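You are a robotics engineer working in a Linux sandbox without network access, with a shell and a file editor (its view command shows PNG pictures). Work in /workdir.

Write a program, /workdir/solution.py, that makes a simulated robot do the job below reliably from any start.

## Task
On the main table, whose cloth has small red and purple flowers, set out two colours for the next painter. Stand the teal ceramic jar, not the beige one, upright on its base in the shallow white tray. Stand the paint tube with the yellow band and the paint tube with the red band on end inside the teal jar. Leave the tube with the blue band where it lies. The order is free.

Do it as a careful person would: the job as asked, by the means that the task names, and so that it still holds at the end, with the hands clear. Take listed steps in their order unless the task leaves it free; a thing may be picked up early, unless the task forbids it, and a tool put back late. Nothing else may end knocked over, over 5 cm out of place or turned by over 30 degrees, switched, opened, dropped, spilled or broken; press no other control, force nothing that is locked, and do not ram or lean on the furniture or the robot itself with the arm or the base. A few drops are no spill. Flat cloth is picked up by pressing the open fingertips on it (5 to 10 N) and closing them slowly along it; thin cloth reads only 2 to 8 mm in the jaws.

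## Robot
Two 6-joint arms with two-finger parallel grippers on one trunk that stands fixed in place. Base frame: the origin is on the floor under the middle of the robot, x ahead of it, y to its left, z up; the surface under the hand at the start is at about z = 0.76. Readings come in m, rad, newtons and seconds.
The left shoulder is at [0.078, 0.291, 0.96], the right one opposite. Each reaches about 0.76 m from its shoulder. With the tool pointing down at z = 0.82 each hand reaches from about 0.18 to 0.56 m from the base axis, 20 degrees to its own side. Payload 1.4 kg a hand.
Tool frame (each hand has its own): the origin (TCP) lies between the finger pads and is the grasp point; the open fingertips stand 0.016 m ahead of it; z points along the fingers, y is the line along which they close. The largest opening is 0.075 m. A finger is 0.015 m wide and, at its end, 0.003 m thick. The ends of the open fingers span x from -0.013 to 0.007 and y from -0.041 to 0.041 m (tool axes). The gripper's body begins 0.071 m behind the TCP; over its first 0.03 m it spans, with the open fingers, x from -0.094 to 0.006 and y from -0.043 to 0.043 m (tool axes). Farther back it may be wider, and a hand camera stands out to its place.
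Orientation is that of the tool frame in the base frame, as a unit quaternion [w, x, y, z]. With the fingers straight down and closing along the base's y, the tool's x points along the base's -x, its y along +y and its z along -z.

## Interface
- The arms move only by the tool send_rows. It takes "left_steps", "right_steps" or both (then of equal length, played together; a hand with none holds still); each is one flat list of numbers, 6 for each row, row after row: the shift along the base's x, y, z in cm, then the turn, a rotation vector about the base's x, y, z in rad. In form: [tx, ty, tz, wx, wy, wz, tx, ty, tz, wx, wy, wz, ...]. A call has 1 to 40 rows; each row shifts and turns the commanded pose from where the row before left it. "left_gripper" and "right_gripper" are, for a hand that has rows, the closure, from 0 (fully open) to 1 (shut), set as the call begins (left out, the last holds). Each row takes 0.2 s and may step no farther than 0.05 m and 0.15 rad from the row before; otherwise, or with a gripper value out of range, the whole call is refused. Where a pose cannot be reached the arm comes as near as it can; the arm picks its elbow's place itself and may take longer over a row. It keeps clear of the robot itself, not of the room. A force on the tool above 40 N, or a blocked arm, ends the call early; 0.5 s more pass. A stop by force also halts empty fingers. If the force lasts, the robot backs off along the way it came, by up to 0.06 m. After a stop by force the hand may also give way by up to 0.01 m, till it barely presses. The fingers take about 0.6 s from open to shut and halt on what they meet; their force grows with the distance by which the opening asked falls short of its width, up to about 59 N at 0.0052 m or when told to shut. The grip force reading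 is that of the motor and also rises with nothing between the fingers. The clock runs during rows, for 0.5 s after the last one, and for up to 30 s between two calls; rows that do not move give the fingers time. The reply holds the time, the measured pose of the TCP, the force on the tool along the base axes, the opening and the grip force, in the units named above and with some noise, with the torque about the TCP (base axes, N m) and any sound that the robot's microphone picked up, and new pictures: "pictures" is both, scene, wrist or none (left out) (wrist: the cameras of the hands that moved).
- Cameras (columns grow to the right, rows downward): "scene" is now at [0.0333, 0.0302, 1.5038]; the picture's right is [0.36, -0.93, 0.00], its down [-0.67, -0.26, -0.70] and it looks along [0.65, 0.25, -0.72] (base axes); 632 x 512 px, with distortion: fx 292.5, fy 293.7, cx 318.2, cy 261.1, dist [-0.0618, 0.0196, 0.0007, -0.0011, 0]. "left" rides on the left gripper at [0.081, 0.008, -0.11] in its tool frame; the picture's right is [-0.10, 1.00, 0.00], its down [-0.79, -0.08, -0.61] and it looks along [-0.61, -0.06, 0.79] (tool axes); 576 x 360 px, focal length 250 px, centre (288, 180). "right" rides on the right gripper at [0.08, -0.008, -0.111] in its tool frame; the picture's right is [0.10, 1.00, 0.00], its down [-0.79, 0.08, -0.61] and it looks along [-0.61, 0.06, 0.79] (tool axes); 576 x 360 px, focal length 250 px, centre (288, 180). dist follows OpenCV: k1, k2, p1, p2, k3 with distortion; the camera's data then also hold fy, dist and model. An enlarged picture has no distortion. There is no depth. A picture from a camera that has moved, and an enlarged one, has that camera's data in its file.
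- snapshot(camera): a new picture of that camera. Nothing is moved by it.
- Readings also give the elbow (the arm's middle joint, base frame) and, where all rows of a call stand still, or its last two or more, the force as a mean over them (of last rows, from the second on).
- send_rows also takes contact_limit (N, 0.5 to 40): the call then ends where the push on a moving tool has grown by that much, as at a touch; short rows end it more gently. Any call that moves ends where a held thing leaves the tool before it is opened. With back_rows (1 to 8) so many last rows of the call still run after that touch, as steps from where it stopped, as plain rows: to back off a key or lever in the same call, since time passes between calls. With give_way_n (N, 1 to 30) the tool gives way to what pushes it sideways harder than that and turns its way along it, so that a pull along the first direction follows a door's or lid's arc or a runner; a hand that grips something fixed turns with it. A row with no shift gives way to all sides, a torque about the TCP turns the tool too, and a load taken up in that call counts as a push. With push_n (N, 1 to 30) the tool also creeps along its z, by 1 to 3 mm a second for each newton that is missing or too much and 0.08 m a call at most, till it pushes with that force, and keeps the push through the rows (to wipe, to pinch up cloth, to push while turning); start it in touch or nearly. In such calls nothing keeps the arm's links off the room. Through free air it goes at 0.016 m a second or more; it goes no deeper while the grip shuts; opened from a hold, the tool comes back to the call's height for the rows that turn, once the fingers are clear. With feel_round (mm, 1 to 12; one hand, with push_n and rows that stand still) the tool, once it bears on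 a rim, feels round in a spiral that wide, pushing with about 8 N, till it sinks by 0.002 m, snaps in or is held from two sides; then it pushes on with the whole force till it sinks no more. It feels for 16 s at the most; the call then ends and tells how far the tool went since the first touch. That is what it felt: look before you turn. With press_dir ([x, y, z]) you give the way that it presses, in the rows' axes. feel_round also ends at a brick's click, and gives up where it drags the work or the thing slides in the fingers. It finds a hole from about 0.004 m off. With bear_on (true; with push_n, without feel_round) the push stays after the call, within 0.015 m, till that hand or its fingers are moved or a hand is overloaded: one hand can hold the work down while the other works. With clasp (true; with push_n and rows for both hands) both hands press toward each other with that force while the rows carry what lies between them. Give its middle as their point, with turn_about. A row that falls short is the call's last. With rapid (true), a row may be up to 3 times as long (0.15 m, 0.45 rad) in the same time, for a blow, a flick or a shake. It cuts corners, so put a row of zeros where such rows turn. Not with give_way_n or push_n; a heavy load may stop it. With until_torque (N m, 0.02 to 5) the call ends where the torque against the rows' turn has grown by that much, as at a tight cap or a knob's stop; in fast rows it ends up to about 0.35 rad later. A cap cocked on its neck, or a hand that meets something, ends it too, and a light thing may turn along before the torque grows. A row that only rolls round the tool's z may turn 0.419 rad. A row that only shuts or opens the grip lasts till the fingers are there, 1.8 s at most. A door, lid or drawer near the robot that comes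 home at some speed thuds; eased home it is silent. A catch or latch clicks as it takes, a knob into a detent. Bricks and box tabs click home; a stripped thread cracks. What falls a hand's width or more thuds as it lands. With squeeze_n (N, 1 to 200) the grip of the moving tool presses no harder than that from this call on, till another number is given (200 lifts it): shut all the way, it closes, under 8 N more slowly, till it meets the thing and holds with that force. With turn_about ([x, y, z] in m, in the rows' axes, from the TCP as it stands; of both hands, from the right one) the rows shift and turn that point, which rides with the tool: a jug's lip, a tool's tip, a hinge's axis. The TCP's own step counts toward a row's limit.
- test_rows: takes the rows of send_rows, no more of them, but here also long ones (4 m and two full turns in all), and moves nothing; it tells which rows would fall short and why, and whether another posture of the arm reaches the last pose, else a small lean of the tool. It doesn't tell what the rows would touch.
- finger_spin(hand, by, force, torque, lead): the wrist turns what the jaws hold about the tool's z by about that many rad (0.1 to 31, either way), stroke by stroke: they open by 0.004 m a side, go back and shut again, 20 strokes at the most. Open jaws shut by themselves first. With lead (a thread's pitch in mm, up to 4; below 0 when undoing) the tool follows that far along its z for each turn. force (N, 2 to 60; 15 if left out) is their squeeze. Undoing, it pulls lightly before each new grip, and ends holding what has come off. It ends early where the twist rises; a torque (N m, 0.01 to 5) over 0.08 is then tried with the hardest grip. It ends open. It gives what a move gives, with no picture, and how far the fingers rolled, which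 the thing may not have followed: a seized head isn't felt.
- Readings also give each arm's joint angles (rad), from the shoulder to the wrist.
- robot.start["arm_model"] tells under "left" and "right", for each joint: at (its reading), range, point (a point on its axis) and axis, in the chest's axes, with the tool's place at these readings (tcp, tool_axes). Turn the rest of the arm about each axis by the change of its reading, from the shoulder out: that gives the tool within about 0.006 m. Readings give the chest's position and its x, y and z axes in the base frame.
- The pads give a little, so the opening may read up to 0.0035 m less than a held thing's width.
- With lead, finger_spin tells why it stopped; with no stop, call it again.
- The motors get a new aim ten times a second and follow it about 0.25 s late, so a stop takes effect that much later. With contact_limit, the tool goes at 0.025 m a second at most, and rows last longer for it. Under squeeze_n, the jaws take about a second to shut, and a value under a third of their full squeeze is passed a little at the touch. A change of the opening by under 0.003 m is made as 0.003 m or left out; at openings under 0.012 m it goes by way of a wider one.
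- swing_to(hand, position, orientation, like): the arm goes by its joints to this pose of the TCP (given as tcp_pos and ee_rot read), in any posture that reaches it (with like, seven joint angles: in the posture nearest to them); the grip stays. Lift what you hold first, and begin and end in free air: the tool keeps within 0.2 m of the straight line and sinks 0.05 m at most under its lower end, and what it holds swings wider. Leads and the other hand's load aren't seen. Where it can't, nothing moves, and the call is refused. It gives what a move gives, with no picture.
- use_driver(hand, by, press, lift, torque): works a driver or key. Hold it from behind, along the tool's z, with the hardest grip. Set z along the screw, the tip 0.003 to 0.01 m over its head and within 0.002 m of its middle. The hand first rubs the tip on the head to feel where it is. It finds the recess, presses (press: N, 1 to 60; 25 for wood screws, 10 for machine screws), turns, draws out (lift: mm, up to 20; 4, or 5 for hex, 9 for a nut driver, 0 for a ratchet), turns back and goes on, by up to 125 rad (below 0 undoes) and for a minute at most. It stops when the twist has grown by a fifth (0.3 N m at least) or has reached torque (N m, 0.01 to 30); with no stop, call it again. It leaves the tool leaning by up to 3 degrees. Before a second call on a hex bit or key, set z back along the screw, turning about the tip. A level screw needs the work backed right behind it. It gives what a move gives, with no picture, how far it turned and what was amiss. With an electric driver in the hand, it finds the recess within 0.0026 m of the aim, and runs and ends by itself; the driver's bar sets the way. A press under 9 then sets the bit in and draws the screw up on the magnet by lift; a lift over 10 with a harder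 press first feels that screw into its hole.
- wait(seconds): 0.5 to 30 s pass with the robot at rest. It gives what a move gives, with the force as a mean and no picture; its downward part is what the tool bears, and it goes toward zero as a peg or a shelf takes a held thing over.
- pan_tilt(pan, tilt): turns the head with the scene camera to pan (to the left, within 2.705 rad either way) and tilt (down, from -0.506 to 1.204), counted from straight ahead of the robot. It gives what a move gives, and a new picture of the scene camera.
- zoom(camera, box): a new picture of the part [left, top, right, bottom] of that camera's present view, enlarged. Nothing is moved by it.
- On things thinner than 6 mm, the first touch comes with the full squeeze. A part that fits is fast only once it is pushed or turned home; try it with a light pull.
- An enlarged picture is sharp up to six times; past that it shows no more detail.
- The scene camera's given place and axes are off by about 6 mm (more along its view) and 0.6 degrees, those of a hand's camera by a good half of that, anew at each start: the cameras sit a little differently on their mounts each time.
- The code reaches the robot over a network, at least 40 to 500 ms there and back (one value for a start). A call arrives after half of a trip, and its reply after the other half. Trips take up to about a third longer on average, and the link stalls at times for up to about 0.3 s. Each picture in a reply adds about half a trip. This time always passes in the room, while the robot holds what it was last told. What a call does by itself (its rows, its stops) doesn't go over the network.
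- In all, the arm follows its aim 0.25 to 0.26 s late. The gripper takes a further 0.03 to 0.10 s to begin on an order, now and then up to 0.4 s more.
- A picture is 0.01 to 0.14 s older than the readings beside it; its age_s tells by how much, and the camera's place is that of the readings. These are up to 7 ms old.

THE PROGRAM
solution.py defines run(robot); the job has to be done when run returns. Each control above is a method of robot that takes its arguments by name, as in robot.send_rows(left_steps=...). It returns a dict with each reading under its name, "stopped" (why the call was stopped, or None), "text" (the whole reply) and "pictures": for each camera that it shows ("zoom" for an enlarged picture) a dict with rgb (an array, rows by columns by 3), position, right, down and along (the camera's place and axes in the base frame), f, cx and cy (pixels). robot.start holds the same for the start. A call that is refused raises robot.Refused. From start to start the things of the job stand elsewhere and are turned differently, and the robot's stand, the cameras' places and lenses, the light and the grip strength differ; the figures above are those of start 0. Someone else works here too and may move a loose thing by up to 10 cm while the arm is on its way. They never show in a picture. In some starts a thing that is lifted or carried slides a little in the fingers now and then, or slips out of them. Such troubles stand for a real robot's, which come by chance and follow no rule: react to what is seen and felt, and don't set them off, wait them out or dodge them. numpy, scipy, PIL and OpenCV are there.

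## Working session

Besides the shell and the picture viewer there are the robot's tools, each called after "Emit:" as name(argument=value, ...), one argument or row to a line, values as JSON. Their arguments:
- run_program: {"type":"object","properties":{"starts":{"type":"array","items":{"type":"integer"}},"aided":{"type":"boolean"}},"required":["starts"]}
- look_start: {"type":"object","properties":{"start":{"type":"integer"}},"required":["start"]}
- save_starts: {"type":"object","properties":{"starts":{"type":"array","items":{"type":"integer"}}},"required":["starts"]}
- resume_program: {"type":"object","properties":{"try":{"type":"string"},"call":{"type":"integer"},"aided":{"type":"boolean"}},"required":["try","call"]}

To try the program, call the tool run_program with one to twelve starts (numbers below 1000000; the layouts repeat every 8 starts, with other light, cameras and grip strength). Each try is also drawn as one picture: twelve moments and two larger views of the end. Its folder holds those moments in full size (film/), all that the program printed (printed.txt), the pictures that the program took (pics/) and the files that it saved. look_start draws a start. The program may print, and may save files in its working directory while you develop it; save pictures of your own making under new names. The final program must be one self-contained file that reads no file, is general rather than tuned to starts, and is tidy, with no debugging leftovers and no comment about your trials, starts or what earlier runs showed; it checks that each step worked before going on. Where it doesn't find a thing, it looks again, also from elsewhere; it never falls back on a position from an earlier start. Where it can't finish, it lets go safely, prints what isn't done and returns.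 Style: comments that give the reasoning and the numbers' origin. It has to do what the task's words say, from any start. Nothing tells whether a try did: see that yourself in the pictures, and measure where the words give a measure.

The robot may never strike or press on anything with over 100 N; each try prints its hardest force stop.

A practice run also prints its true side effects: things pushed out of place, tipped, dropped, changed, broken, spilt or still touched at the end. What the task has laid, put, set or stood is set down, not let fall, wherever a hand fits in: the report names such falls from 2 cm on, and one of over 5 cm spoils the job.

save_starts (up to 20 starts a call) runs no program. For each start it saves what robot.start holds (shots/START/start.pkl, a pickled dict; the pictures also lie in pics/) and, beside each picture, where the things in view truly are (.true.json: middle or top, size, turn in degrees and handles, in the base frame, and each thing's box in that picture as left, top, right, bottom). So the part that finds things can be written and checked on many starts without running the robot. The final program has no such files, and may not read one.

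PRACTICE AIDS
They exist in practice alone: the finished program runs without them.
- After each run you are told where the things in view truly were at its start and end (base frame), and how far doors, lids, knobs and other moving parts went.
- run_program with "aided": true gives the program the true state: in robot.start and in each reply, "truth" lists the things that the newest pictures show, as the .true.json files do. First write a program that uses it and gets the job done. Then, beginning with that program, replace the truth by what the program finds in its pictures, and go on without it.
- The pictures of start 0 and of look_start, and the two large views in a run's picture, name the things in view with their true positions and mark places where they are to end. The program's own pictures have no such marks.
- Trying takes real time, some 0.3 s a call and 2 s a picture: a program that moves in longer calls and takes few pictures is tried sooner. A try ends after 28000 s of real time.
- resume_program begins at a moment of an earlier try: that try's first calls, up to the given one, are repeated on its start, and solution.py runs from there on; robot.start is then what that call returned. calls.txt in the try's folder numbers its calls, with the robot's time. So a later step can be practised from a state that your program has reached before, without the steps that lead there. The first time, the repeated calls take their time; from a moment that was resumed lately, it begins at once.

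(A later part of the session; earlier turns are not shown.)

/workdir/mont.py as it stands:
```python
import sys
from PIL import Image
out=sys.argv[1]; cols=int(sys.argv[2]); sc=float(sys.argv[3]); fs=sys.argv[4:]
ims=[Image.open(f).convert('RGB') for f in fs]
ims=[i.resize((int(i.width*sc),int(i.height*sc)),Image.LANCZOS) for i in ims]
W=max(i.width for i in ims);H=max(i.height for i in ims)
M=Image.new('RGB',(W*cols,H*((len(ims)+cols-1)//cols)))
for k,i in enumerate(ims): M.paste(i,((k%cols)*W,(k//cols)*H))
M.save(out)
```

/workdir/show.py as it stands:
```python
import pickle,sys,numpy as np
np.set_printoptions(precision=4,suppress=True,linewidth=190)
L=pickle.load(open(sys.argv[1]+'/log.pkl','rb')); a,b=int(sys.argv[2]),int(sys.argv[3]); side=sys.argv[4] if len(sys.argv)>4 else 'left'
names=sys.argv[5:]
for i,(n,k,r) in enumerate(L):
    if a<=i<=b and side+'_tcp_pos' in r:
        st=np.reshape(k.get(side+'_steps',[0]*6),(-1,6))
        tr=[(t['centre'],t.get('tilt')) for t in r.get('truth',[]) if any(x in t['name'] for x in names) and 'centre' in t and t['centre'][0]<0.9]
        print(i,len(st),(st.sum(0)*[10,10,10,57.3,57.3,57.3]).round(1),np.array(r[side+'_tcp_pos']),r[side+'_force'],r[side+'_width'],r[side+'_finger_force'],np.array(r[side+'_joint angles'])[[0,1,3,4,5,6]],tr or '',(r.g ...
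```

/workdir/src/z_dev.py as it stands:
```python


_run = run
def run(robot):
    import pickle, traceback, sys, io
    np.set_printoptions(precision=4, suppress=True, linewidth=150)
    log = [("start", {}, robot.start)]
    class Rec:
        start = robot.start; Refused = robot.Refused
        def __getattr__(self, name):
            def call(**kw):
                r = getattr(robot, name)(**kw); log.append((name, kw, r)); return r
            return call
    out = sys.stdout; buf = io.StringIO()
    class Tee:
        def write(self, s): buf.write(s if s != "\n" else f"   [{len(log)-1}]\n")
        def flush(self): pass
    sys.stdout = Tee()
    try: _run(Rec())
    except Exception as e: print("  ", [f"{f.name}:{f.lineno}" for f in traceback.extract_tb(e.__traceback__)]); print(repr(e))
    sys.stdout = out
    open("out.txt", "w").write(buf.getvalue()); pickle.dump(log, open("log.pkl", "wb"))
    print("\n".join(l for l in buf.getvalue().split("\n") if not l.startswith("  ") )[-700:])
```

Emit:
resume_program(
  try="runs/032_start1",
  call=84,
  aided=true,
)

```text
start 1: the program ran to its end; ended at 143 s after 7 calls; force stops 0; side effects: table tube is still touched; picture: runs/033_start1/film.png
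truly, at the start (base frame, m): brush jar middle [0.78, 0.21, 0.825], turned 90.0 degrees; white paint tray top [0.58, 0.21, 0.763], turned 90.0 degrees; lemon yellow paint tube middle [0.518, 0.0, 0.771], turned -174.0 degrees; brush jar top [0.78, 0.21, 0.764], turned 90.0 degrees; cadmium red paint tube middle [0.518, -0.05, 0.771], turned 178.0 degrees; ultramarine paint tube middle [0.518, -0.099, 0.771], turned 170.0 degrees; paint tray middle [0.58, 0.21, 0.772], turned 90.0 degrees; drawing pencil middle [0.52, -0.29, 0.764], turned 110.0 degrees
truly, at the end (base frame, m): brush jar middle [0.58, 0.212, 0.829], turned 89.0 degrees; white paint tray top [0.58, 0.21, 0.763], turned 90.0 degrees; lemon yellow paint tube middle [0.389, -0.015, 0.884], turned 110.0 degrees; brush jar top [0.58, 0.212, 0.768], turned 89.0 degrees; cadmium red paint tube middle [0.518, -0.05, 0.771], turned 178.0 degrees; ultramarine paint tube middle [0.518, -0.099, 0.771], turned 170.0 degrees; paint tray middle [0.58, 0.21, 0.772], turned 90.0 degrees; drawing pencil middle [0.52, -0.29, 0.764], turned 110.0 degrees; silk flower sprig middle [0.72, 0.0, 0.78], turned 100.0 degrees; red ink pad middle [0.74, -0.23, 0.767], turned 90.0 degrees
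[0.3857, 0.0102, 0.9161] 0.0398 0.1 [0.3985, -0.0272, 0.9005] 0.0249 6.5 None [([0.388, -0.014, 0.883], 71)]
[0.3852, 0.0095, 0.9163] 0.0216 3.9 [0.3989, -0.0275, 0.9006] 0.023 9.8 None [([0.389, -0.014, 0.884], 71)]
[0.3852, 0.0095, 0.9164] 0.0216 4.1 [0.399, -0.0275, 0.9006] 0.023 10.0 None [([0.389, -0.015, 0.884], 71)]
```

```bash
cd /workdir && python3 mont.py tmp/m9.png 2 1.1 $(ls runs/033_start1/pics/*zoom.png | tail -4); python3 show.py runs/032_start1 60 86 right | cut -c1-130
```

```text
60 1 [ 2.4  0.9  3.4  0.4 -0.3 -0.2] [ 0.5115 -0.0008  0.785 ] [6.8, 4.9, -0.3] 0.044 0.0 [0.588 1.136 0.852 0.853 1.696 0.452]  
61 6 [ 0.  0.  0. -0. -0. -0.] [ 0.5111 -0.0006  0.7845] [-1.8, -1.0, 0.1] 0.0258 10.9 [0.59  1.136 0.852 0.853 1.698 0.452]  
62 6 [-8.6 -5.9 65.6 -0.1  0.   0. ] [ 0.4984 -0.0095  0.8331] [-0.7, -1.1, -3.2] 0.0249 5.9 [0.588 1.054 0.813 1.012 1.696 0.452]
63 2 [ 3.4  2.6 17.1  1.1 -1.7 -0. ] [ 0.5032 -0.0067  0.8528] [12.1, 8.7, 0.1] 0.0249 5.7 [0.588 1.016 0.813 1.009 1.696 0.452]  
64 35 [-104.4  -22.7   44.1   40.3   71.5  -57.8] [ 0.3982 -0.0264  0.8996] [4.0, 1.3, -1.7] 0.0249 6.3 [0.305 0.775 1.496 1.007 0
68 1 [0. 0. 0. 0. 0. 0.] [ 0.3982 -0.0267  0.8998] [4.5, 1.3, -2.0] 0.0249 6.2 [0.305 0.773 1.496 1.007 0.646 1.41 ]  
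72 1 [0. 0. 0. 0. 0. 0.] [ 0.3983 -0.0268  0.8999] [4.1, 1.6, -1.3] 0.0249 6.3 [0.305 0.773 1.496 1.007 0.646 1.41 ]  
73 1 [0. 0. 0. 0. 0. 0.] [ 0.3983 -0.0268  0.8999] [4.0, 0.3, -1.4] 0.0249 6.5 [0.305 0.773 1.496 1.007 0.646 1.41 ]  
74 1 [0. 0. 0. 0. 0. 0.] [ 0.3983 -0.0269  0.9   ] [4.2, 0.6, -1.2] 0.0249 5.5 [0.305 0.773 1.497 1.007 0.646 1.41 ]  
75 1 [0. 0. 0. 0. 0. 0.] [ 0.3983 -0.0269  0.9   ] [3.2, -0.2, -0.8] 0.0249 6.5 [0.305 0.773 1.497 1.007 0.646 1.41 ]  
79 1 [0. 0. 0. 0. 0. 0.] [ 0.3983 -0.0269  0.9001] [3.8, 0.3, -1.5] 0.0249 5.8 [0.305 0.773 1.497 1.007 0.646 1.41 ]  
83 1 [0. 0. 0. 0. 0. 0.] [ 0.3984 -0.0269  0.9001] [3.6, 0.1, -1.1] 0.0249 5.9 [0.305 0.771 1.497 1.007 0.646 1.41 ]  
84 1 [0. 0. 0. 0. 0. 0.] [ 0.3984 -0.0269  0.9002] [3.2, 0.7, -1.5] 0.0249 5.6 [0.305 0.771 1.497 1.007 0.646 1.41 ]  
85 1 [0. 0. 0. 0. 0. 0.] [ 0.3989 -0.0271  0.9004] [1.2, 0.7, -2.0] 0.0227 6.9 [0.304 0.771 1.497 1.005 0.646 1.414]  
86 4 [ 0.  0.  0. -0. -0. -0.] [ 0.399  -0.0272  0.9005] [2.9, 0.4, -1.1] 0.0496 0.1 [0.304 0.771 1.497 1.004 0.646 1.412]  
```

View /workdir/tmp/m9.png

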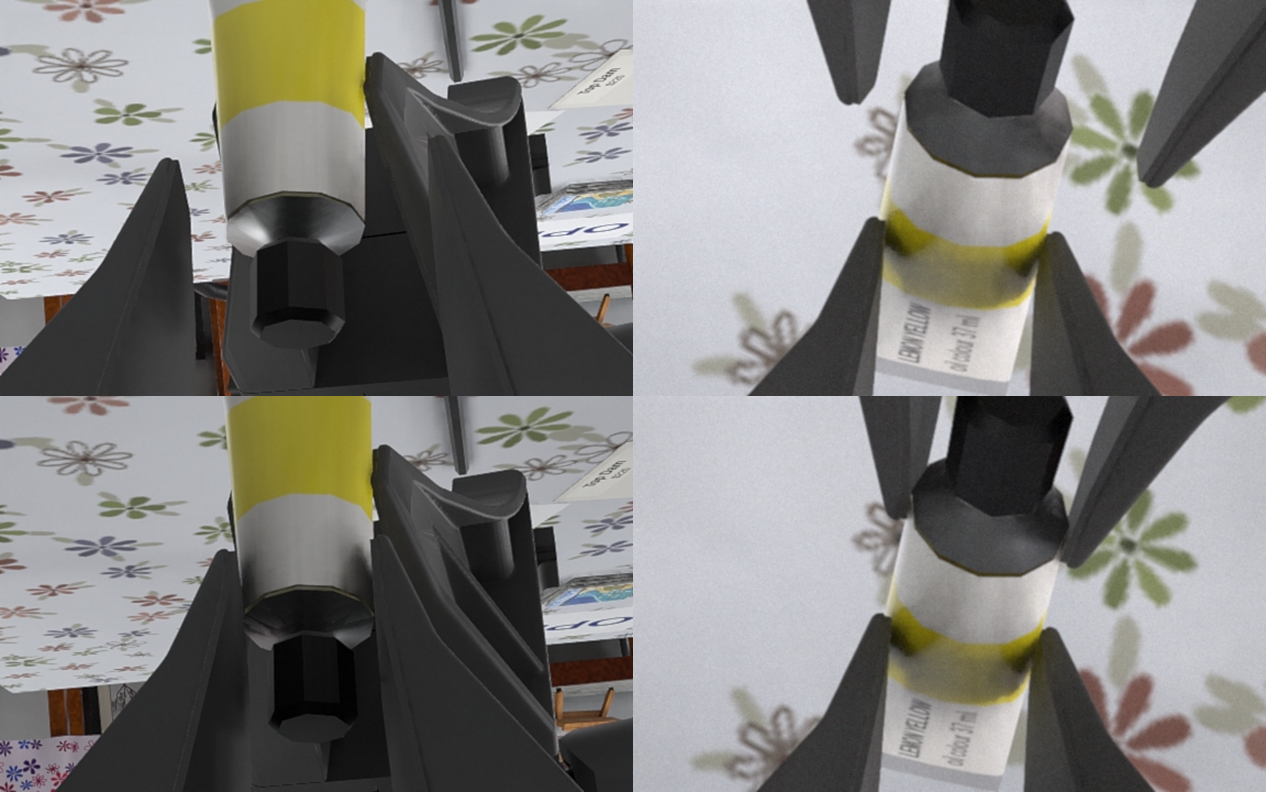

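```bash
cd /workdir && cat > solution.py <<'E'
def run(robot):
    z=[0.0]*6
    def g(side='left',**k):
        r=robot.send_rows(**{side+'_steps':z*k.pop('n',4)},**k); print(side,k,r['t'],'L',r['left_width'],r['left_finger_force'],'R',r['right_width'],r['right_finger_force'],r['stopped'] or ''); return r
    g('right',right_gripper=1,squeeze_n=12,n=3)
    g('right',right_gripper=1,squeeze_n=4,n=3)
    g('right',n=3)
    for k in range(5):
        g(left_gripper=1,squeeze_n=4,n=1)
        g(left_gripper=0.55,squeeze_n=200,n=2)
    g(left_gripper=1,squeeze_n=4,n=1)
    g('right',right_gripper=0.4,squeeze_n=200,n=2)
    g(left_gripper=1,squeeze_n=10,n=3)
    g(left_gripper=1,squeeze_n=4,n=3)
    g(squeeze_n=10,n=3)
    g(n=3)
E
```

```text
(no output)
```

Emit:
resume_program(
  try="runs/032_start1",
  call=84,
)

```text
start 1: the program ran to its end; ended at 166 s after 19 calls; force stops 0; side effects: table tube broken; table tube is still touched; picture: runs/034_start1/film.png
truly, at the start (base frame, m): brush jar middle [0.78, 0.21, 0.825], turned 90.0 degrees; white paint tray top [0.58, 0.21, 0.763], turned 90.0 degrees; lemon yellow paint tube middle [0.518, 0.0, 0.771], turned -174.0 degrees; brush jar top [0.78, 0.21, 0.764], turned 90.0 degrees; cadmium red paint tube middle [0.518, -0.05, 0.771], turned 178.0 degrees; ultramarine paint tube middle [0.518, -0.099, 0.771], turned 170.0 degrees; paint tray middle [0.58, 0.21, 0.772], turned 90.0 degrees; drawing pencil middle [0.52, -0.29, 0.764], turned 110.0 degrees
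truly, at the end (base frame, m): brush jar middle [0.58, 0.212, 0.829], turned 89.0 degrees; white paint tray top [0.58, 0.21, 0.763], turned 90.0 degrees; lemon yellow paint tube middle [0.389, -0.014, 0.883], turned 106.0 degrees; brush jar top [0.58, 0.212, 0.768], turned 89.0 degrees; cadmium red paint tube middle [0.518, -0.05, 0.771], turned 178.0 degrees; ultramarine paint tube middle [0.518, -0.099, 0.771], turned 170.0 degrees; paint tray middle [0.58, 0.21, 0.772], turned 90.0 degrees; drawing pencil middle [0.52, -0.29, 0.764], turned 110.0 degrees; silk flower sprig middle [0.72, 0.0, 0.78], turned 100.0 degrees; red ink pad middle [0.74, -0.23, 0.767], turned 90.0 degrees
right {'right_gripper': 1, 'squeeze_n': 12} 137.1 L 0.0398 0.1 R 0.0244 13.4 
right {'right_gripper': 1, 'squeeze_n': 4} 138.4 L 0.0398 0.0 R 0.0246 6.1 
right {} 139.8 L 0.0398 0.0 R 0.0246 6.2 
left {'left_gripper': 1, 'squeeze_n': 4} 142.0 L 0.0224 8.1 R 0.0244 4.6 
left {'left_gripper': 0.55, 'squeeze_n': 200} 143.3 L 0.0333 0.1 R 0.0244 5.6 
left {'left_gripper': 1, 'squeeze_n': 4} 145.6 L 0.0216 5.1 R 0.0238 2.1 
left {'left_gripper': 0.55, 'squeeze_n': 200} 147.0 L 0.0336 0.0 R 0.0238 2.1 
left {'left_gripper': 1, 'squeeze_n': 4} 148.7 L 0.0216 4.6 R 0.0238 1.7 
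left {'left_gripper': 0.55, 'squeeze_n': 200} 150.1 L 0.0336 0.0 R 0.0238 2.3 
left {'left_gripper': 1, 'squeeze_n': 4} 151.8 L 0.0213 5.1 R 0.0238 1.8 
left {'left_gripper': 0.55, 'squeeze_n': 200} 153.2 L 0.0333 0.1 R 0.0238 2.6 
left {'left_gripper': 1, 'squeeze_n': 4} 154.8 L 0.0207 18.8 R 0.0238 0.7 
left {'left_gripper': 0.55, 'squeeze_n': 200} 156.1 L 0.0339 0.1 R 0.0227 6.0 
left {'left_gripper': 1, 'squeeze_n': 4} 158.6 L 0.0202 4.6 R 0.0224 3.2 
right {'right_gripper': 0.4, 'squeeze_n': 200} 160.0 L 0.0202 4.0 R 0.0454 0.0 
left {'left_gripper': 1, 'squeeze_n': 10} 161.3 L 0.0199 9.0 R 0.0454 0.0 
left {'left_gripper': 1, 'squeeze_n': 4} 162.7 L 0.0202 5.9 R 0.0454 0.0 
left {'squeeze_n': 10} 164.1 L 0.0202 6.4 R 0.0454 0.0 
left {} 165.4 L 0.0202 6.3 R 0.0454 0.1
```

```bash
cd /workdir && cat > solution.py <<'E'
def run(robot):
    z=[0.0]*6
    def g(w=None,n=1):
        k={} if w is None else {'right_gripper':1-w/0.075}
        return robot.send_rows(right_steps=z*n,**k)
    for w in (0.028,0.0273,0.0266,0.0259,0.0252,0.0245):
        g(0.033); a=g(w); b=g(n=8); c=g(n=8)
        print(w,*[(r['right_width'],r['right_finger_force']) for r in (a,b,c)])
    g(0.033); a=g(0.0245); g(0.033); a=g(0.0238); print(a['right_width'],a['right_finger_force']); a=g(n=8); print(a['right_width'],a['right_finger_force'])
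    for w in (0.0232,0.0226,0.022,0.0214,0.0208,0.0202):
        g(0.03); a=g(w); b=g(n=8)
        print(w,*[(r['right_width'],r['right_finger_force']) for r in (a,b)])
E
```

```text
(no output)
```

Emit:
resume_program(
  try="runs/032_start1",
  call=60,
)

```text
start 1: the program ran to its end; ended at 178 s after 47 calls; force stops 0; side effects: table tube broken; picture: runs/035_start1/film.png
truly, at the start (base frame, m): brush jar middle [0.78, 0.21, 0.825], turned 90.0 degrees; white paint tray top [0.58, 0.21, 0.763], turned 90.0 degrees; lemon yellow paint tube middle [0.518, 0.0, 0.771], turned -174.0 degrees; brush jar top [0.78, 0.21, 0.764], turned 90.0 degrees; cadmium red paint tube middle [0.518, -0.05, 0.771], turned 178.0 degrees; ultramarine paint tube middle [0.518, -0.099, 0.771], turned 170.0 degrees; paint tray middle [0.58, 0.21, 0.772], turned 90.0 degrees; drawing pencil middle [0.52, -0.29, 0.764], turned 110.0 degrees
truly, at the end (base frame, m): brush jar middle [0.58, 0.212, 0.829], turned 89.0 degrees; white paint tray top [0.58, 0.21, 0.763], turned 90.0 degrees; lemon yellow paint tube middle [0.517, 0.002, 0.772], turned -174.0 degrees; brush jar top [0.58, 0.212, 0.768], turned 89.0 degrees; cadmium red paint tube middle [0.518, -0.05, 0.771], turned 178.0 degrees; ultramarine paint tube middle [0.518, -0.099, 0.771], turned 170.0 degrees; silk flower sprig middle [0.72, 0.0, 0.78], turned 100.0 degrees; paint tray middle [0.58, 0.21, 0.772], turned 90.0 degrees; drawing pencil middle [0.52, -0.29, 0.764], turned 110.0 degrees; red ink pad middle [0.74, -0.23, 0.767], turned 90.0 degrees; price card middle [0.68, -0.39, 0.76], turned 90.0 degrees; sold stamp middle [0.88, -0.25, 0.796], turned 90.0 degrees
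0.028 (0.028, 0.1) (0.028, 0.1) (0.028, 0.0)
0.0273 (0.0272, 1.4) (0.0272, 1.2) (0.0272, 1.1)
0.0266 (0.0269, 3.3) (0.0269, 3.1) (0.0269, 3.8)
0.0259 (0.0258, 0.9) (0.026, 0.0) (0.026, 0.1)
0.0252 (0.0249, 0.0) (0.0249, 0.0) (0.0249, 0.0)
0.0245 (0.0249, 0.0) (0.0249, 0.0) (0.0249, 0.1)
0.0241 0.0
0.0241 0.1
0.0232 (0.023, 0.4) (0.023, 0.7)
0.0226 (0.0221, 9.1) (0.0221, 9.7)
0.022 (0.0218, 11.7) (0.0218, 11.3)
0.0214 (0.0185, 36.3) (0.0218, 0.1)
0.0208 (0.021, 0.0) (0.021, 0.1)
0.0202 (0.0199, 0.1) (0.0199, 0.1)
```

```bash
cd /workdir && cat > solution.py <<'E'
def run(robot):
    z=[0.0]*6
    out=[]
    for k in range(100):
        a=robot.send_rows(right_steps=z,right_gripper=1-(0.033+0.0001*k)/0.075,squeeze_n=200)
        r=robot.send_rows(right_steps=z,right_gripper=1,squeeze_n=2)
        out.append('%.1f/%.0f/%.1f'%(r['right_width']*1000,r['right_finger_force'],r['t']-a['t']))
    print(*out)
E
```

```text
(no output)
```

Emit:
resume_program(
  try="runs/032_start1",
  call=60,
)

```text
start 1: the program ran to its end; ended at 432 s after 200 calls; force stops 0; side effects: table tube broken; table tube is still touched; picture: runs/036_start1/film.png
truly, at the start (base frame, m): brush jar middle [0.78, 0.21, 0.825], turned 90.0 degrees; white paint tray top [0.58, 0.21, 0.763], turned 90.0 degrees; lemon yellow paint tube middle [0.518, 0.0, 0.771], turned -174.0 degrees; brush jar top [0.78, 0.21, 0.764], turned 90.0 degrees; cadmium red paint tube middle [0.518, -0.05, 0.771], turned 178.0 degrees; ultramarine paint tube middle [0.518, -0.099, 0.771], turned 170.0 degrees; paint tray middle [0.58, 0.21, 0.772], turned 90.0 degrees; drawing pencil middle [0.52, -0.29, 0.764], turned 110.0 degrees
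truly, at the end (base frame, m): brush jar middle [0.58, 0.212, 0.829], turned 89.0 degrees; white paint tray top [0.58, 0.21, 0.763], turned 90.0 degrees; lemon yellow paint tube middle [0.516, 0.002, 0.772], turned -174.0 degrees; brush jar top [0.58, 0.212, 0.768], turned 89.0 degrees; cadmium red paint tube middle [0.518, -0.05, 0.771], turned 178.0 degrees; ultramarine paint tube middle [0.518, -0.099, 0.771], turned 170.0 degrees; silk flower sprig middle [0.72, 0.0, 0.78], turned 100.0 degrees; paint tray middle [0.58, 0.21, 0.772], turned 90.0 degrees; red ink pad middle [0.74, -0.23, 0.767], turned 90.0 degrees; price card middle [0.68, -0.39, 0.76], turned 90.0 degrees; sold stamp middle [0.88, -0.25, 0.796], turned 90.0 degrees
26.6/3/1.4 27.4/4/1.3 26.9/4/1.3 26.6/3/1.4 26.9/1/1.4 25.5/4/1.9 25.5/5/1.4 24.1/6/2.5 23.5/19/1.6 24.4/3/1.5 24.4/3/2.1 24.6/1/1.5 23.8/6/2.3 23.5/6/2.3 23.2/6/2.2 23.2/6/2.3 23.5/6/1.7 23.5/6/1.6 23.2/6/2.3 23.2/5/1.8 23.2/6/1.7 23.8/2/1.7 23.0/6/2.3 23.2/6/1.8 23.2/6/1.7 23.2/5/1.7 23.2/5/1.8 23.5/2/1.8 23.5/4/1.8 23.8/2/1.7 23.5/3/1.8 23.8/2/1.8 23.5/4/1.8 23.8/1/1.7 22.7/6/1.9 23.5/2/1.8 23.0/6/2.6 23.2/5/1.9 23.0/6/2.5 23.0/6/2.5 23.0/6/2.5 23.0/6/1.9 23.0/6/2.5 23.0/6/2.5 23.0/6/2.5 23.0/6/1.9 23.0/6/2.0 23.0/5/2.0 23.0/6/2.0 23.0/6/1.9 23.0/5/1.9 23.5/2/1.8 23.2/3/2.0 23.0/5/1.9 23.0/5/2.0 23.0/5/2.0 22.4/18/2.0 23.2/3/1.9 23.5/2/1.9 22.7/6/2.8 22.7/6/2.7 23.2/2/1.9 23.5/1/1.9 22.7/5/2.7 22.7/6/2.7 22.7/6/2.8 22.7/5/2.7 22.7/6/2.8 22.7/5/2.0 22.7/6/2.2 22.7/5/2.1 22.7/6/2.7 23.2/3/2.0 23.0/4/2.1 22.7/6/2.7 23.2/2/2.2 22.7/6/2.7 23.0/2/2.2 23.0/5/2.1 23.2/1/2.0 23.0/4/2.1 23.2/2/2.1 22.7/6/2.7 23.0/3/2.4 23.0/4/2.2 22.7/6/2.9 22.4/6/2.9 23.0/2/2.2 23.2/1/2.1 22.4/6/3.0 23.0/2/2.2 22.4/6/2.9 22.4/6/2.9 22.4/6/2.4 22.7/5/2.3 22.4/6/2.9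 22.4/6/2.3 22.4/6/2.9 22.4/6/2.8 22.4/6/2.9
```

```bash
cd /workdir && cat > solution.py <<'E'
def run(robot):
    z=[0.0]*6
    r=robot.test_rows(left_steps=z); print([k for k in r], r['text'][:150])
    r=robot.snapshot(camera='left'); print([k for k in r], r['text'][:150])
    for s in (2,7,9,14,25):
        a=robot.send_rows(left_steps=z,left_gripper=0,squeeze_n=200); out=[]
        r=robot.send_rows(left_steps=[0.01,0,0,0,0,0],left_gripper=1,squeeze_n=s)
        for k in range(7):
            out.append('%.2f:%.1f/%.1f'%(r['t']-a['t'],r['left_width']*1000,r['left_finger_force']))
            r=robot.wait(seconds=0.5)
        print(s,*out)
E
```

```text
(no output)
```

Emit:
resume_program(
  try="runs/032_start1",
  call=60,
)

```text
start 1: the program ran to its end; ended at 179 s after 47 calls; force stops 0; side effects: none; picture: runs/037_start1/film.png
truly, at the start (base frame, m): brush jar middle [0.78, 0.21, 0.825], turned 90.0 degrees; white paint tray top [0.58, 0.21, 0.763], turned 90.0 degrees; lemon yellow paint tube middle [0.518, 0.0, 0.771], turned -174.0 degrees; brush jar top [0.78, 0.21, 0.764], turned 90.0 degrees; cadmium red paint tube middle [0.518, -0.05, 0.771], turned 178.0 degrees; ultramarine paint tube middle [0.518, -0.099, 0.771], turned 170.0 degrees; paint tray middle [0.58, 0.21, 0.772], turned 90.0 degrees; drawing pencil middle [0.52, -0.29, 0.764], turned 110.0 degrees
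truly, at the end (base frame, m): brush jar middle [0.58, 0.212, 0.829], turned 89.0 degrees; white paint tray top [0.58, 0.21, 0.763], turned 90.0 degrees; lemon yellow paint tube middle [0.518, 0.0, 0.771], turned -174.0 degrees; brush jar top [0.58, 0.212, 0.768], turned 89.0 degrees; cadmium red paint tube middle [0.518, -0.05, 0.771], turned 178.0 degrees; ultramarine paint tube middle [0.518, -0.099, 0.771], turned 170.0 degrees; silk flower sprig middle [0.72, 0.0, 0.78], turned 100.0 degrees; paint tray middle [0.58, 0.21, 0.772], turned 90.0 degrees; red ink pad middle [0.74, -0.23, 0.767], turned 90.0 degrees; price card middle [0.68, -0.39, 0.76], turned 90.0 degrees; sold stamp middle [0.88, -0.25, 0.796], turned 90.0 degrees
['stopped', 'text', 'every row is in reach', 'pictures'] every row is in reach
['stopped', 'text', 'taken', 'pictures'] taken
2 5.50:0.0/0.1 6.80:0.0/0.2 8.10:0.0/0.0 9.30:0.0/0.0 10.60:0.0/0.0 11.90:0.0/0.0 13.10:0.0/0.2
7 5.60:0.0/15.9 6.90:0.0/15.4 8.10:0.0/15.7 9.40:0.0/15.3 10.70:0.0/16.1 11.90:0.0/15.2 13.20:0.0/15.1
9 5.40:0.0/41.3 6.60:0.0/41.3 7.90:0.0/40.7 9.20:0.0/41.1 10.40:0.0/40.5 11.70:0.0/39.8 12.90:0.0/40.5
14 5.30:0.0/40.8 6.60:0.0/41.0 7.80:0.0/40.7 9.10:0.0/40.8 10.40:0.0/40.6 11.60:0.0/40.9 12.90:0.0/40.5
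25 4.40:0.0/9.9 5.60:0.0/9.7 6.90:0.0/9.9 8.20:0.0/10.2 9.40:0.0/10.2 10.70:0.0/10.3 12.00:0.0/10.2
```

```bash
cd /workdir && cat > solution.py <<'E'
def run(robot):
    z=[0.0]*6
    out=[]
    for k in range(50):
        a=robot.send_rows(right_steps=z,right_gripper=1-(0.032+0.00013*k)/0.075,squeeze_n=200)
        r=robot.send_rows(right_steps=z,right_gripper=1-0.0263/0.075,squeeze_n=6)
        out.append('%.1f/%.0f/%.1f'%(r['right_width']*1000,r['right_finger_force'],r['t']-a['t']))
    print(*out)
    a=robot.send_rows(right_steps=z,right_gripper=1-0.033/0.075,squeeze_n=200)
    r=robot.send_rows(right_steps=z,right_gripper=1,squeeze_n=6); print(r['right_width'],r['right_finger_force'])
E
```

```text
(no output)
```

Emit:
resume_program(
  try="runs/032_start1",
  call=60,
)

```text
start 1: the program ran to its end; ended at 226 s after 102 calls; force stops 0; side effects: table tube broken; table tube is still touched; picture: runs/038_start1/film.png
truly, at the start (base frame, m): brush jar middle [0.78, 0.21, 0.825], turned 90.0 degrees; white paint tray top [0.58, 0.21, 0.763], turned 90.0 degrees; lemon yellow paint tube middle [0.518, 0.0, 0.771], turned -174.0 degrees; brush jar top [0.78, 0.21, 0.764], turned 90.0 degrees; cadmium red paint tube middle [0.518, -0.05, 0.771], turned 178.0 degrees; ultramarine paint tube middle [0.518, -0.099, 0.771], turned 170.0 degrees; paint tray middle [0.58, 0.21, 0.772], turned 90.0 degrees; drawing pencil middle [0.52, -0.29, 0.764], turned 110.0 degrees
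truly, at the end (base frame, m): brush jar middle [0.58, 0.212, 0.829], turned 89.0 degrees; white paint tray top [0.58, 0.21, 0.763], turned 90.0 degrees; lemon yellow paint tube middle [0.516, 0.002, 0.772], turned -174.0 degrees; brush jar top [0.58, 0.212, 0.768], turned 89.0 degrees; cadmium red paint tube middle [0.518, -0.05, 0.771], turned 178.0 degrees; ultramarine paint tube middle [0.518, -0.099, 0.771], turned 170.0 degrees; silk flower sprig middle [0.72, 0.0, 0.78], turned 100.0 degrees; paint tray middle [0.58, 0.21, 0.772], turned 90.0 degrees; red ink pad middle [0.74, -0.23, 0.767], turned 90.0 degrees; price card middle [0.68, -0.39, 0.76], turned 90.0 degrees; sold stamp middle [0.88, -0.25, 0.796], turned 90.0 degrees
26.0/6/1.0 26.6/8/1.2 26.9/12/1.0 25.2/0/1.0 25.2/0/1.1 25.2/0/1.2 27.2/0/1.0 26.3/0/1.1 26.3/0/1.1 27.4/0/1.2 26.3/0/1.0 26.3/0/1.1 26.3/0/1.1 26.3/0/1.2 25.2/0/1.2 25.5/0/1.1 25.5/0/1.1 26.3/0/1.2 27.2/0/1.2 27.2/0/1.1 27.2/0/1.1 25.2/0/1.4 25.2/0/1.4 26.6/0/1.1 25.5/0/1.3 25.5/0/1.4 25.5/0/1.4 26.6/0/1.1 25.5/0/1.3 26.6/0/1.2 25.5/0/1.4 25.5/0/1.3 27.7/0/1.3 27.7/0/1.4 26.6/0/1.4 26.6/0/1.3 26.6/0/1.3 27.7/0/1.4 27.7/0/1.6 26.9/0/1.4 27.7/0/1.5 25.8/0/1.4 26.9/0/1.4 28.0/0/1.5 26.0/0/1.3 24.9/0/1.6 24.9/0/1.6 24.9/0/1.6 24.9/0/1.5 24.9/0/1.6
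0.0221 9.7
```

```bash
cd /workdir && cat > solution.py <<'E'
def run(robot):
    z=[0.0]*6
    out=[]
    for k in range(90):
        a=robot.send_rows(right_steps=z,right_gripper=1-(0.036+0.0001*k)/0.075,squeeze_n=200)
        r=robot.send_rows(right_steps=z,right_gripper=1,squeeze_n=8)
        out.append('%.1f/%.0f/%.1f'%(r['right_width']*1000,r['right_finger_force'],r['t']-a['t']))
    print(*out)
E
```

```text
(no output)
```

Emit:
resume_program(
  try="runs/032_start1",
  call=60,
)

```text
start 1: the program ran to its end; ended at 378 s after 180 calls; force stops 0; side effects: table tube is still touched; picture: runs/039_start1/film.png
truly, at the start (base frame, m): brush jar middle [0.78, 0.21, 0.825], turned 90.0 degrees; white paint tray top [0.58, 0.21, 0.763], turned 90.0 degrees; lemon yellow paint tube middle [0.518, 0.0, 0.771], turned -174.0 degrees; brush jar top [0.78, 0.21, 0.764], turned 90.0 degrees; cadmium red paint tube middle [0.518, -0.05, 0.771], turned 178.0 degrees; ultramarine paint tube middle [0.518, -0.099, 0.771], turned 170.0 degrees; paint tray middle [0.58, 0.21, 0.772], turned 90.0 degrees; drawing pencil middle [0.52, -0.29, 0.764], turned 110.0 degrees
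truly, at the end (base frame, m): brush jar middle [0.58, 0.212, 0.829], turned 89.0 degrees; white paint tray top [0.58, 0.21, 0.763], turned 90.0 degrees; lemon yellow paint tube middle [0.515, 0.002, 0.772], turned -176.0 degrees; brush jar top [0.58, 0.212, 0.768], turned 89.0 degrees; cadmium red paint tube middle [0.518, -0.05, 0.771], turned 178.0 degrees; ultramarine paint tube middle [0.518, -0.099, 0.771], turned 170.0 degrees; silk flower sprig middle [0.72, 0.0, 0.78], turned 100.0 degrees; paint tray middle [0.58, 0.21, 0.772], turned 90.0 degrees; red ink pad middle [0.74, -0.23, 0.767], turned 90.0 degrees; price card middle [0.68, -0.39, 0.76], turned 90.0 degrees; sold stamp middle [0.88, -0.25, 0.796], turned 90.0 degrees
26.0/12/1.8 26.3/12/1.8 26.3/12/1.7 27.4/6/1.6 27.4/6/1.6 26.9/11/1.5 26.9/10/1.6 26.9/11/1.8 26.9/8/1.6 26.9/11/1.7 26.9/11/1.8 26.9/11/1.6 26.9/10/1.6 26.9/10/1.7 26.9/12/1.8 27.2/7/1.6 26.9/9/1.7 26.9/10/1.7 26.9/10/1.8 26.9/10/1.8 26.9/10/1.8 26.9/10/1.7 26.9/9/1.8 26.9/10/1.8 26.9/10/1.7 26.9/10/1.8 27.4/6/1.8 26.9/9/1.7 27.4/6/1.7 26.9/12/2.0 26.9/12/2.0 27.2/7/1.7 26.9/11/1.7 27.2/7/1.8 27.4/6/1.8 27.4/6/1.7 27.4/5/1.7 27.4/5/1.8 26.9/10/2.0 26.9/10/1.7 26.9/11/1.9 26.9/11/2.0 27.2/8/2.2 26.9/10/1.7 26.9/11/1.9 27.2/7/2.2 26.9/11/2.0 27.2/7/1.9 26.9/12/1.8 26.9/10/2.0 26.9/10/1.9 26.9/10/1.9 26.9/10/2.0 26.9/10/2.0 26.9/10/2.0 27.2/7/1.9 26.9/9/2.0 27.2/6/2.0 27.4/5/2.0 27.4/5/1.9 27.4/5/2.4 27.4/5/2.0 27.4/5/2.0 27.4/6/1.9 27.4/6/2.2 27.4/5/2.0 26.9/11/2.0 26.9/11/2.1 26.9/11/2.1 26.9/12/2.2 26.9/12/2.2 26.9/12/2.1 26.9/10/2.0 26.9/11/2.2 27.2/6/2.0 26.9/11/2.1 26.9/10/2.1 27.4/6/2.0 27.2/7/2.0 27.4/6/2.1 27.2/9/2.1 26.9/10/2.2 26.9/10/2.2 27.4/6/2.1 27.2/9/2.1 26.9/10/2.2 26.9/10/2.2 27.4/7/2.1 27.4/6/2.2 27.4/6/2.2
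```

```bash
cd /workdir && wc -l src/*.py && cat mk.sh && cat src/a_base.py src/b_view.py
```

```text
   83 src/a_base.py
  162 src/b_view.py
  284 src/c_things.py
  353 src/d_arm.py
  488 src/e_job.py
   23 src/z_dev.py
 1393 total
cd /workdir; cat src/[a-e]_*.py > clean.py; if [ "$1" = final ]; then cp clean.py solution.py; else cat clean.py src/z_dev.py > solution.py; fi; python3 -c "import solution"
import copy
import itertools

import cv2
import numpy as np
from scipy.optimize import least_squares
from scipy.spatial import cKDTree
from scipy.spatial.transform import Rotation

TABLE = 0.76                      # height of the cloth, from the robot's data sheet
UP = np.array([0.0, 0.0, 1.0])
HANDS = ("left", "right")
deg = np.radians
norm = np.linalg.norm


class Retry(Exception):
    """A step did not work out; the table is looked at afresh before another go."""


# ---------------------------------------------------------------- geometry

def unit(v):
    return np.asarray(v, float) / norm(v)


def turn(rotvec):
    return cv2.Rodrigues(np.asarray(rotvec, float))[0]


def rotvec(R):
    return Rotation.from_matrix(R).as_rotvec()


def heading(angle):
    return np.array([np.cos(angle), np.sin(angle), 0.0])


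def bearing(v):
    return np.arctan2(v[1], v[0])


def aligning(direction, to):
    """The least turn that brings one direction onto another."""
    return Rotation.align_vectors([to], [direction])[0].as_matrix()


class Pose:
    """A place p and axes R (columns). a @ b chains poses; a(points) maps points."""

    def __init__(self, p=(0, 0, 0), R=np.eye(3)):
        self.p, self.R = np.array(p, float), np.array(R, float)

    def __call__(self, points):
        return np.asarray(points, float) @ self.R.T + self.p

    def __matmul__(self, other):
        return Pose(self(other.p), self.R @ other.R)

    def inv(self):
        return Pose(-self.R.T @ self.p, self.R.T)

    def moved(self, shift, spin=(0, 0, 0)):
        return Pose(self.p + shift, turn(spin) @ self.R)

    def plus(self, step):
        return self.moved(step[:3], step[3:])

    def minus(self, other):
        """The shift and turn (base axes) that lead from other to this pose."""
        return np.r_[self.p - other.p, rotvec(self.R @ other.R.T)]


def tool_axes(azimuth, tilt, side=0.0):
    """Fingers down, swung by tilt towards azimuth and by side round that direction."""
    return turn(UP * azimuth) @ turn([side, 0, 0]) @ turn([0, -tilt, 0]) @ np.diag([-1.0, 1, -1])


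def ring(radius, z, count=48):
    a = np.linspace(0, 2 * np.pi, count, endpoint=False)
    return np.c_[radius * np.cos(a), radius * np.sin(a), np.full(count, z)]


# ---------------------------------------------------------------- pictures

class View:
    """A picture without distortion, and the pose of its camera (right, down, along)."""

    def __init__(self, picture):
        axes = np.c_[picture["right"], picture["down"], picture["along"]]
        self.pose = Pose(picture["position"], Rotation.from_matrix(axes).as_matrix())
        self.K = np.array([[picture["f"], 0, picture["cx"] - 0.5],
                           [0, picture.get("fy", picture["f"]), picture["cy"] - 0.5],
                           [0, 0, 1]])
        self.rgb = np.ascontiguousarray(picture["rgb"])
        if picture.get("dist") is not None:
            self.rgb = cv2.undistort(self.rgb, self.K, np.array(picture["dist"], float))
        self.size = self.rgb.shape[1::-1]
        self.cues = {}

    def project(self, points):
        d = (np.asarray(points) - self.pose.p) @ self.pose.R @ self.K.T
        return d[..., :2] / np.maximum(d[..., 2:], 1e-3)

    def shows(self, pixels, border=0):
        return np.all((pixels >= border) & (pixels <= np.array(self.size) - 1 - border), axis=-1)

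    def rays(self, pixels):
        pixels = np.asarray(pixels, float)
        ones = np.ones(pixels.shape[:-1] + (1,))
        return np.concatenate([pixels, ones], -1) @ np.linalg.inv(self.K).T @ self.pose.R.T

    def at_height(self, pixels, z):
        d = self.rays(pixels)
        return self.pose.p + d * (z - self.pose.p[2]) / d[..., 2:]

    def homography(self, z):
        """From (x, y) on the level plane at height z to pixels."""
        return self.K @ self.pose.R.T @ np.c_[[1, 0, 0], [0, 1, 0], UP * z - self.pose.p]

    def cue(self, name):
        """How much each pixel shows a colour, 0 to about 1, whatever the light."""
        if not self.cues:
            rgb = cv2.GaussianBlur(self.rgb.astype(np.float32), (0, 0), 0.8)
            # The bright, nearly grey pixels are cloth or wall: they give white.
            flat = rgb[::4, ::4].reshape(-1, 3)
            low, high = flat.min(1), flat.max(1)
            pale = flat[(low >= np.percentile(low, 70)) & (high < 1.35 * low + 5)]
            rgb /= np.median(pale, 0) if len(pale) > 50 else np.percentile(high, 90)
            r, g, b = cv2.split(rgb)
            top = rgb.max(2)
            scale = np.maximum(top, 0.3)          # no colour is read from dark noise
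            self.cues = {"red": (r - np.maximum(g, b) - np.abs(g - b)) / scale,
                         "yellow": (np.minimum(r, g) - b - np.abs(r - g)) / scale,
                         "blue": (b - np.maximum(r, g)) / scale,
                         "teal": (np.minimum(g, b) - r) / scale / 0.2,
                         "black": 1 - top / 0.6}
            self.cues = {k: np.clip(c, 0, 1) for k, c in self.cues.items()}
            self.cues["white"] = rgb.min(2)
            # Where the jar's glaze mirrors something white it is hardly teal, but still dark.
            self.cues["glaze"] = 0.6 * (self.cues["teal"] + np.clip(1 - rgb.min(2), 0, 0.6))
        return self.cues[name]

    def sample(self, name, pixels):
        """A cue's values at pixels; 0 outside the picture."""
        grid = np.clip(pixels, -99, 9999).astype(np.float32).reshape(-1, pixels.shape[-2], 2)
        return cv2.remap(self.cue(name), grid, None, cv2.INTER_LINEAR).reshape(pixels.shape[:-1])

    def blobs(self, name, level):
        """Middles and areas (pixels) of the patches of a colour."""
        mask = cv2.morphologyEx((self.cue(name) > level).astype(np.uint8), cv2.MORPH_CLOSE,
                                np.ones((5, 5), np.uint8))
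        _, _, stats, middles = cv2.connectedComponentsWithStats(mask)
        return zip(middles[1:], stats[1:, cv2.CC_STAT_AREA])

    def pixel_size(self, point):
        return (point - self.pose.p) @ self.pose.R[:, 2] / self.K[0, 0]


def vertex(a, b, c):
    """Where the parabola through three equally spaced values peaks, from the middle one."""
    return np.clip((a - c) / (2 * (a - 2 * b + c) - 1e-9), -0.5, 0.5)


class Cloth:
    """A flat map of the flowered cloth, by which a hand's camera finds its true pose."""

    CELLS = np.array([[0, 0.001, 0.15], [0.001, 0, -0.65], [0, 0, 1]])   # 1 mm a cell
    SIZE = (1300, 1000)

    def __init__(self, views):
        self.map = np.zeros(self.SIZE[::-1], np.float32)
        self.known = np.zeros(self.SIZE[::-1], np.uint8)
        for view in views:
            grey = view.cue("white")
            warped, inside = (self.from_above(view, a, TABLE) for a in (grey, np.ones_like(grey)))
            blend = cv2.distanceTransform((inside > 0.999).astype(np.uint8), cv2.DIST_L2, 3) / 20
            blend = np.where(self.known, np.minimum(blend, 1), blend > 0)
            self.map += blend * (warped - self.map)
            self.known |= inside > 0.999

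    @classmethod
    def from_above(cls, view, image, z):
        return cv2.warpPerspective(image, view.homography(z) @ cls.CELLS, cls.SIZE,
                                   flags=cv2.INTER_LINEAR | cv2.WARP_INVERSE_MAP)

    def cut_out(self, view, points):
        """Forget the part of the map that a thing hides in view: it is not flat cloth."""
        shadow = view.at_height(view.project(points), TABLE)
        cells = np.c_[shadow[:, :2], np.ones(len(shadow))] @ np.linalg.inv(self.CELLS).T
        cv2.fillConvexPoly(self.known, cv2.convexHull(cells[:, :2].astype(np.int32)), 0)

    def match(self, view, scale, half, reach):
        """Points of the cloth, and the pixels at which view shows them."""
        back = np.linalg.inv(view.homography(TABLE) @ self.CELLS)
        expected, known = (cv2.warpPerspective(a, back, view.size,
                                               flags=cv2.INTER_LINEAR | cv2.WARP_INVERSE_MAP)
                           for a in (self.map, self.known.astype(np.float32)))
        rays = view.rays(np.dstack(np.meshgrid(*map(np.arange, view.size))))
        known *= rays[..., 2] < -0.2 * norm(rays, axis=2)    # not at a grazing angle
        seen, expected, known = (
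            cv2.resize(a, None, fx=scale, fy=scale, interpolation=cv2.INTER_AREA)
            for a in (view.cue("white"), expected, known))
        usable = cv2.erode((known > 0.99).astype(np.uint8), np.ones((2 * half + 1,) * 2, np.uint8),
                           borderValue=0)
        corners = cv2.goodFeaturesToTrack(expected, 250, 0.02, 0.8 * half, mask=usable,
                                          blockSize=half)
        pairs = []
        for x, y in [] if corners is None else corners[:, 0].astype(int):
            x0, y0 = max(x - half - reach, 0), max(y - half - reach, 0)
            score = cv2.matchTemplate(seen[y0:y + half + reach + 1, x0:x + half + reach + 1],
                                      expected[y - half:y + half + 1, x - half:x + half + 1],
                                      cv2.TM_CCOEFF_NORMED)
            _, best, _, (i, j) = cv2.minMaxLoc(score)
            if best > 0.75 and 0 < i < score.shape[1] - 1 and 0 < j < score.shape[0] - 1:
                pairs.append([[x, y], [x0 + half + i + vertex(*score[j, i - 1:i + 2]),
                                       y0 + half + j + vertex(*score[j - 1:j + 2, i])]])
        pairs = (np.reshape(pairs, (-1, 2, 2)) + 0.5) / scale - 0.5
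        return view.at_height(pairs[:, 0], TABLE), pairs[:, 1]

    def locate(self, view):
        """Put view.pose right. Returns the matches, or None if too little cloth shows."""
        guess, trial = view.pose, copy.copy(view)

        def misfit(step):
            trial.pose = guess.plus(step)
            return np.r_[(trial.project(points) - pixels).ravel(), step[:3] / 0.02, step[3:] / 0.1]

        # The first search spans 56 px, which is 12 degrees; then the fine ones follow.
        for scale, half, reach in ((0.5, 10, 28), (1, 13, 7), (1, 13, 3)):
            points, pixels = self.match(trial, scale, half, reach)
            if len(points) >= 8 and scale < 1:
                agree = cv2.findHomography(trial.project(points), pixels, cv2.RANSAC, 3.0)[1]
                points, pixels = points[agree.ravel() > 0], pixels[agree.ravel() > 0]
            if len(points) < 8:
                return None
            step = least_squares(misfit, trial.pose.minus(guess), loss="cauchy",
                                 f_scale=0.5 / scale ** 2, x_scale=[1, 1, 1, 4, 4, 4]).x
            good = norm(misfit(step)[:-6].reshape(-1, 2), axis=1) < 1.2
        if good.sum() < 20 or np.ptp(pixels[good, 0]) < 200:
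            return None
        view.pose = trial.pose
        return points[good], pixels[good]
```

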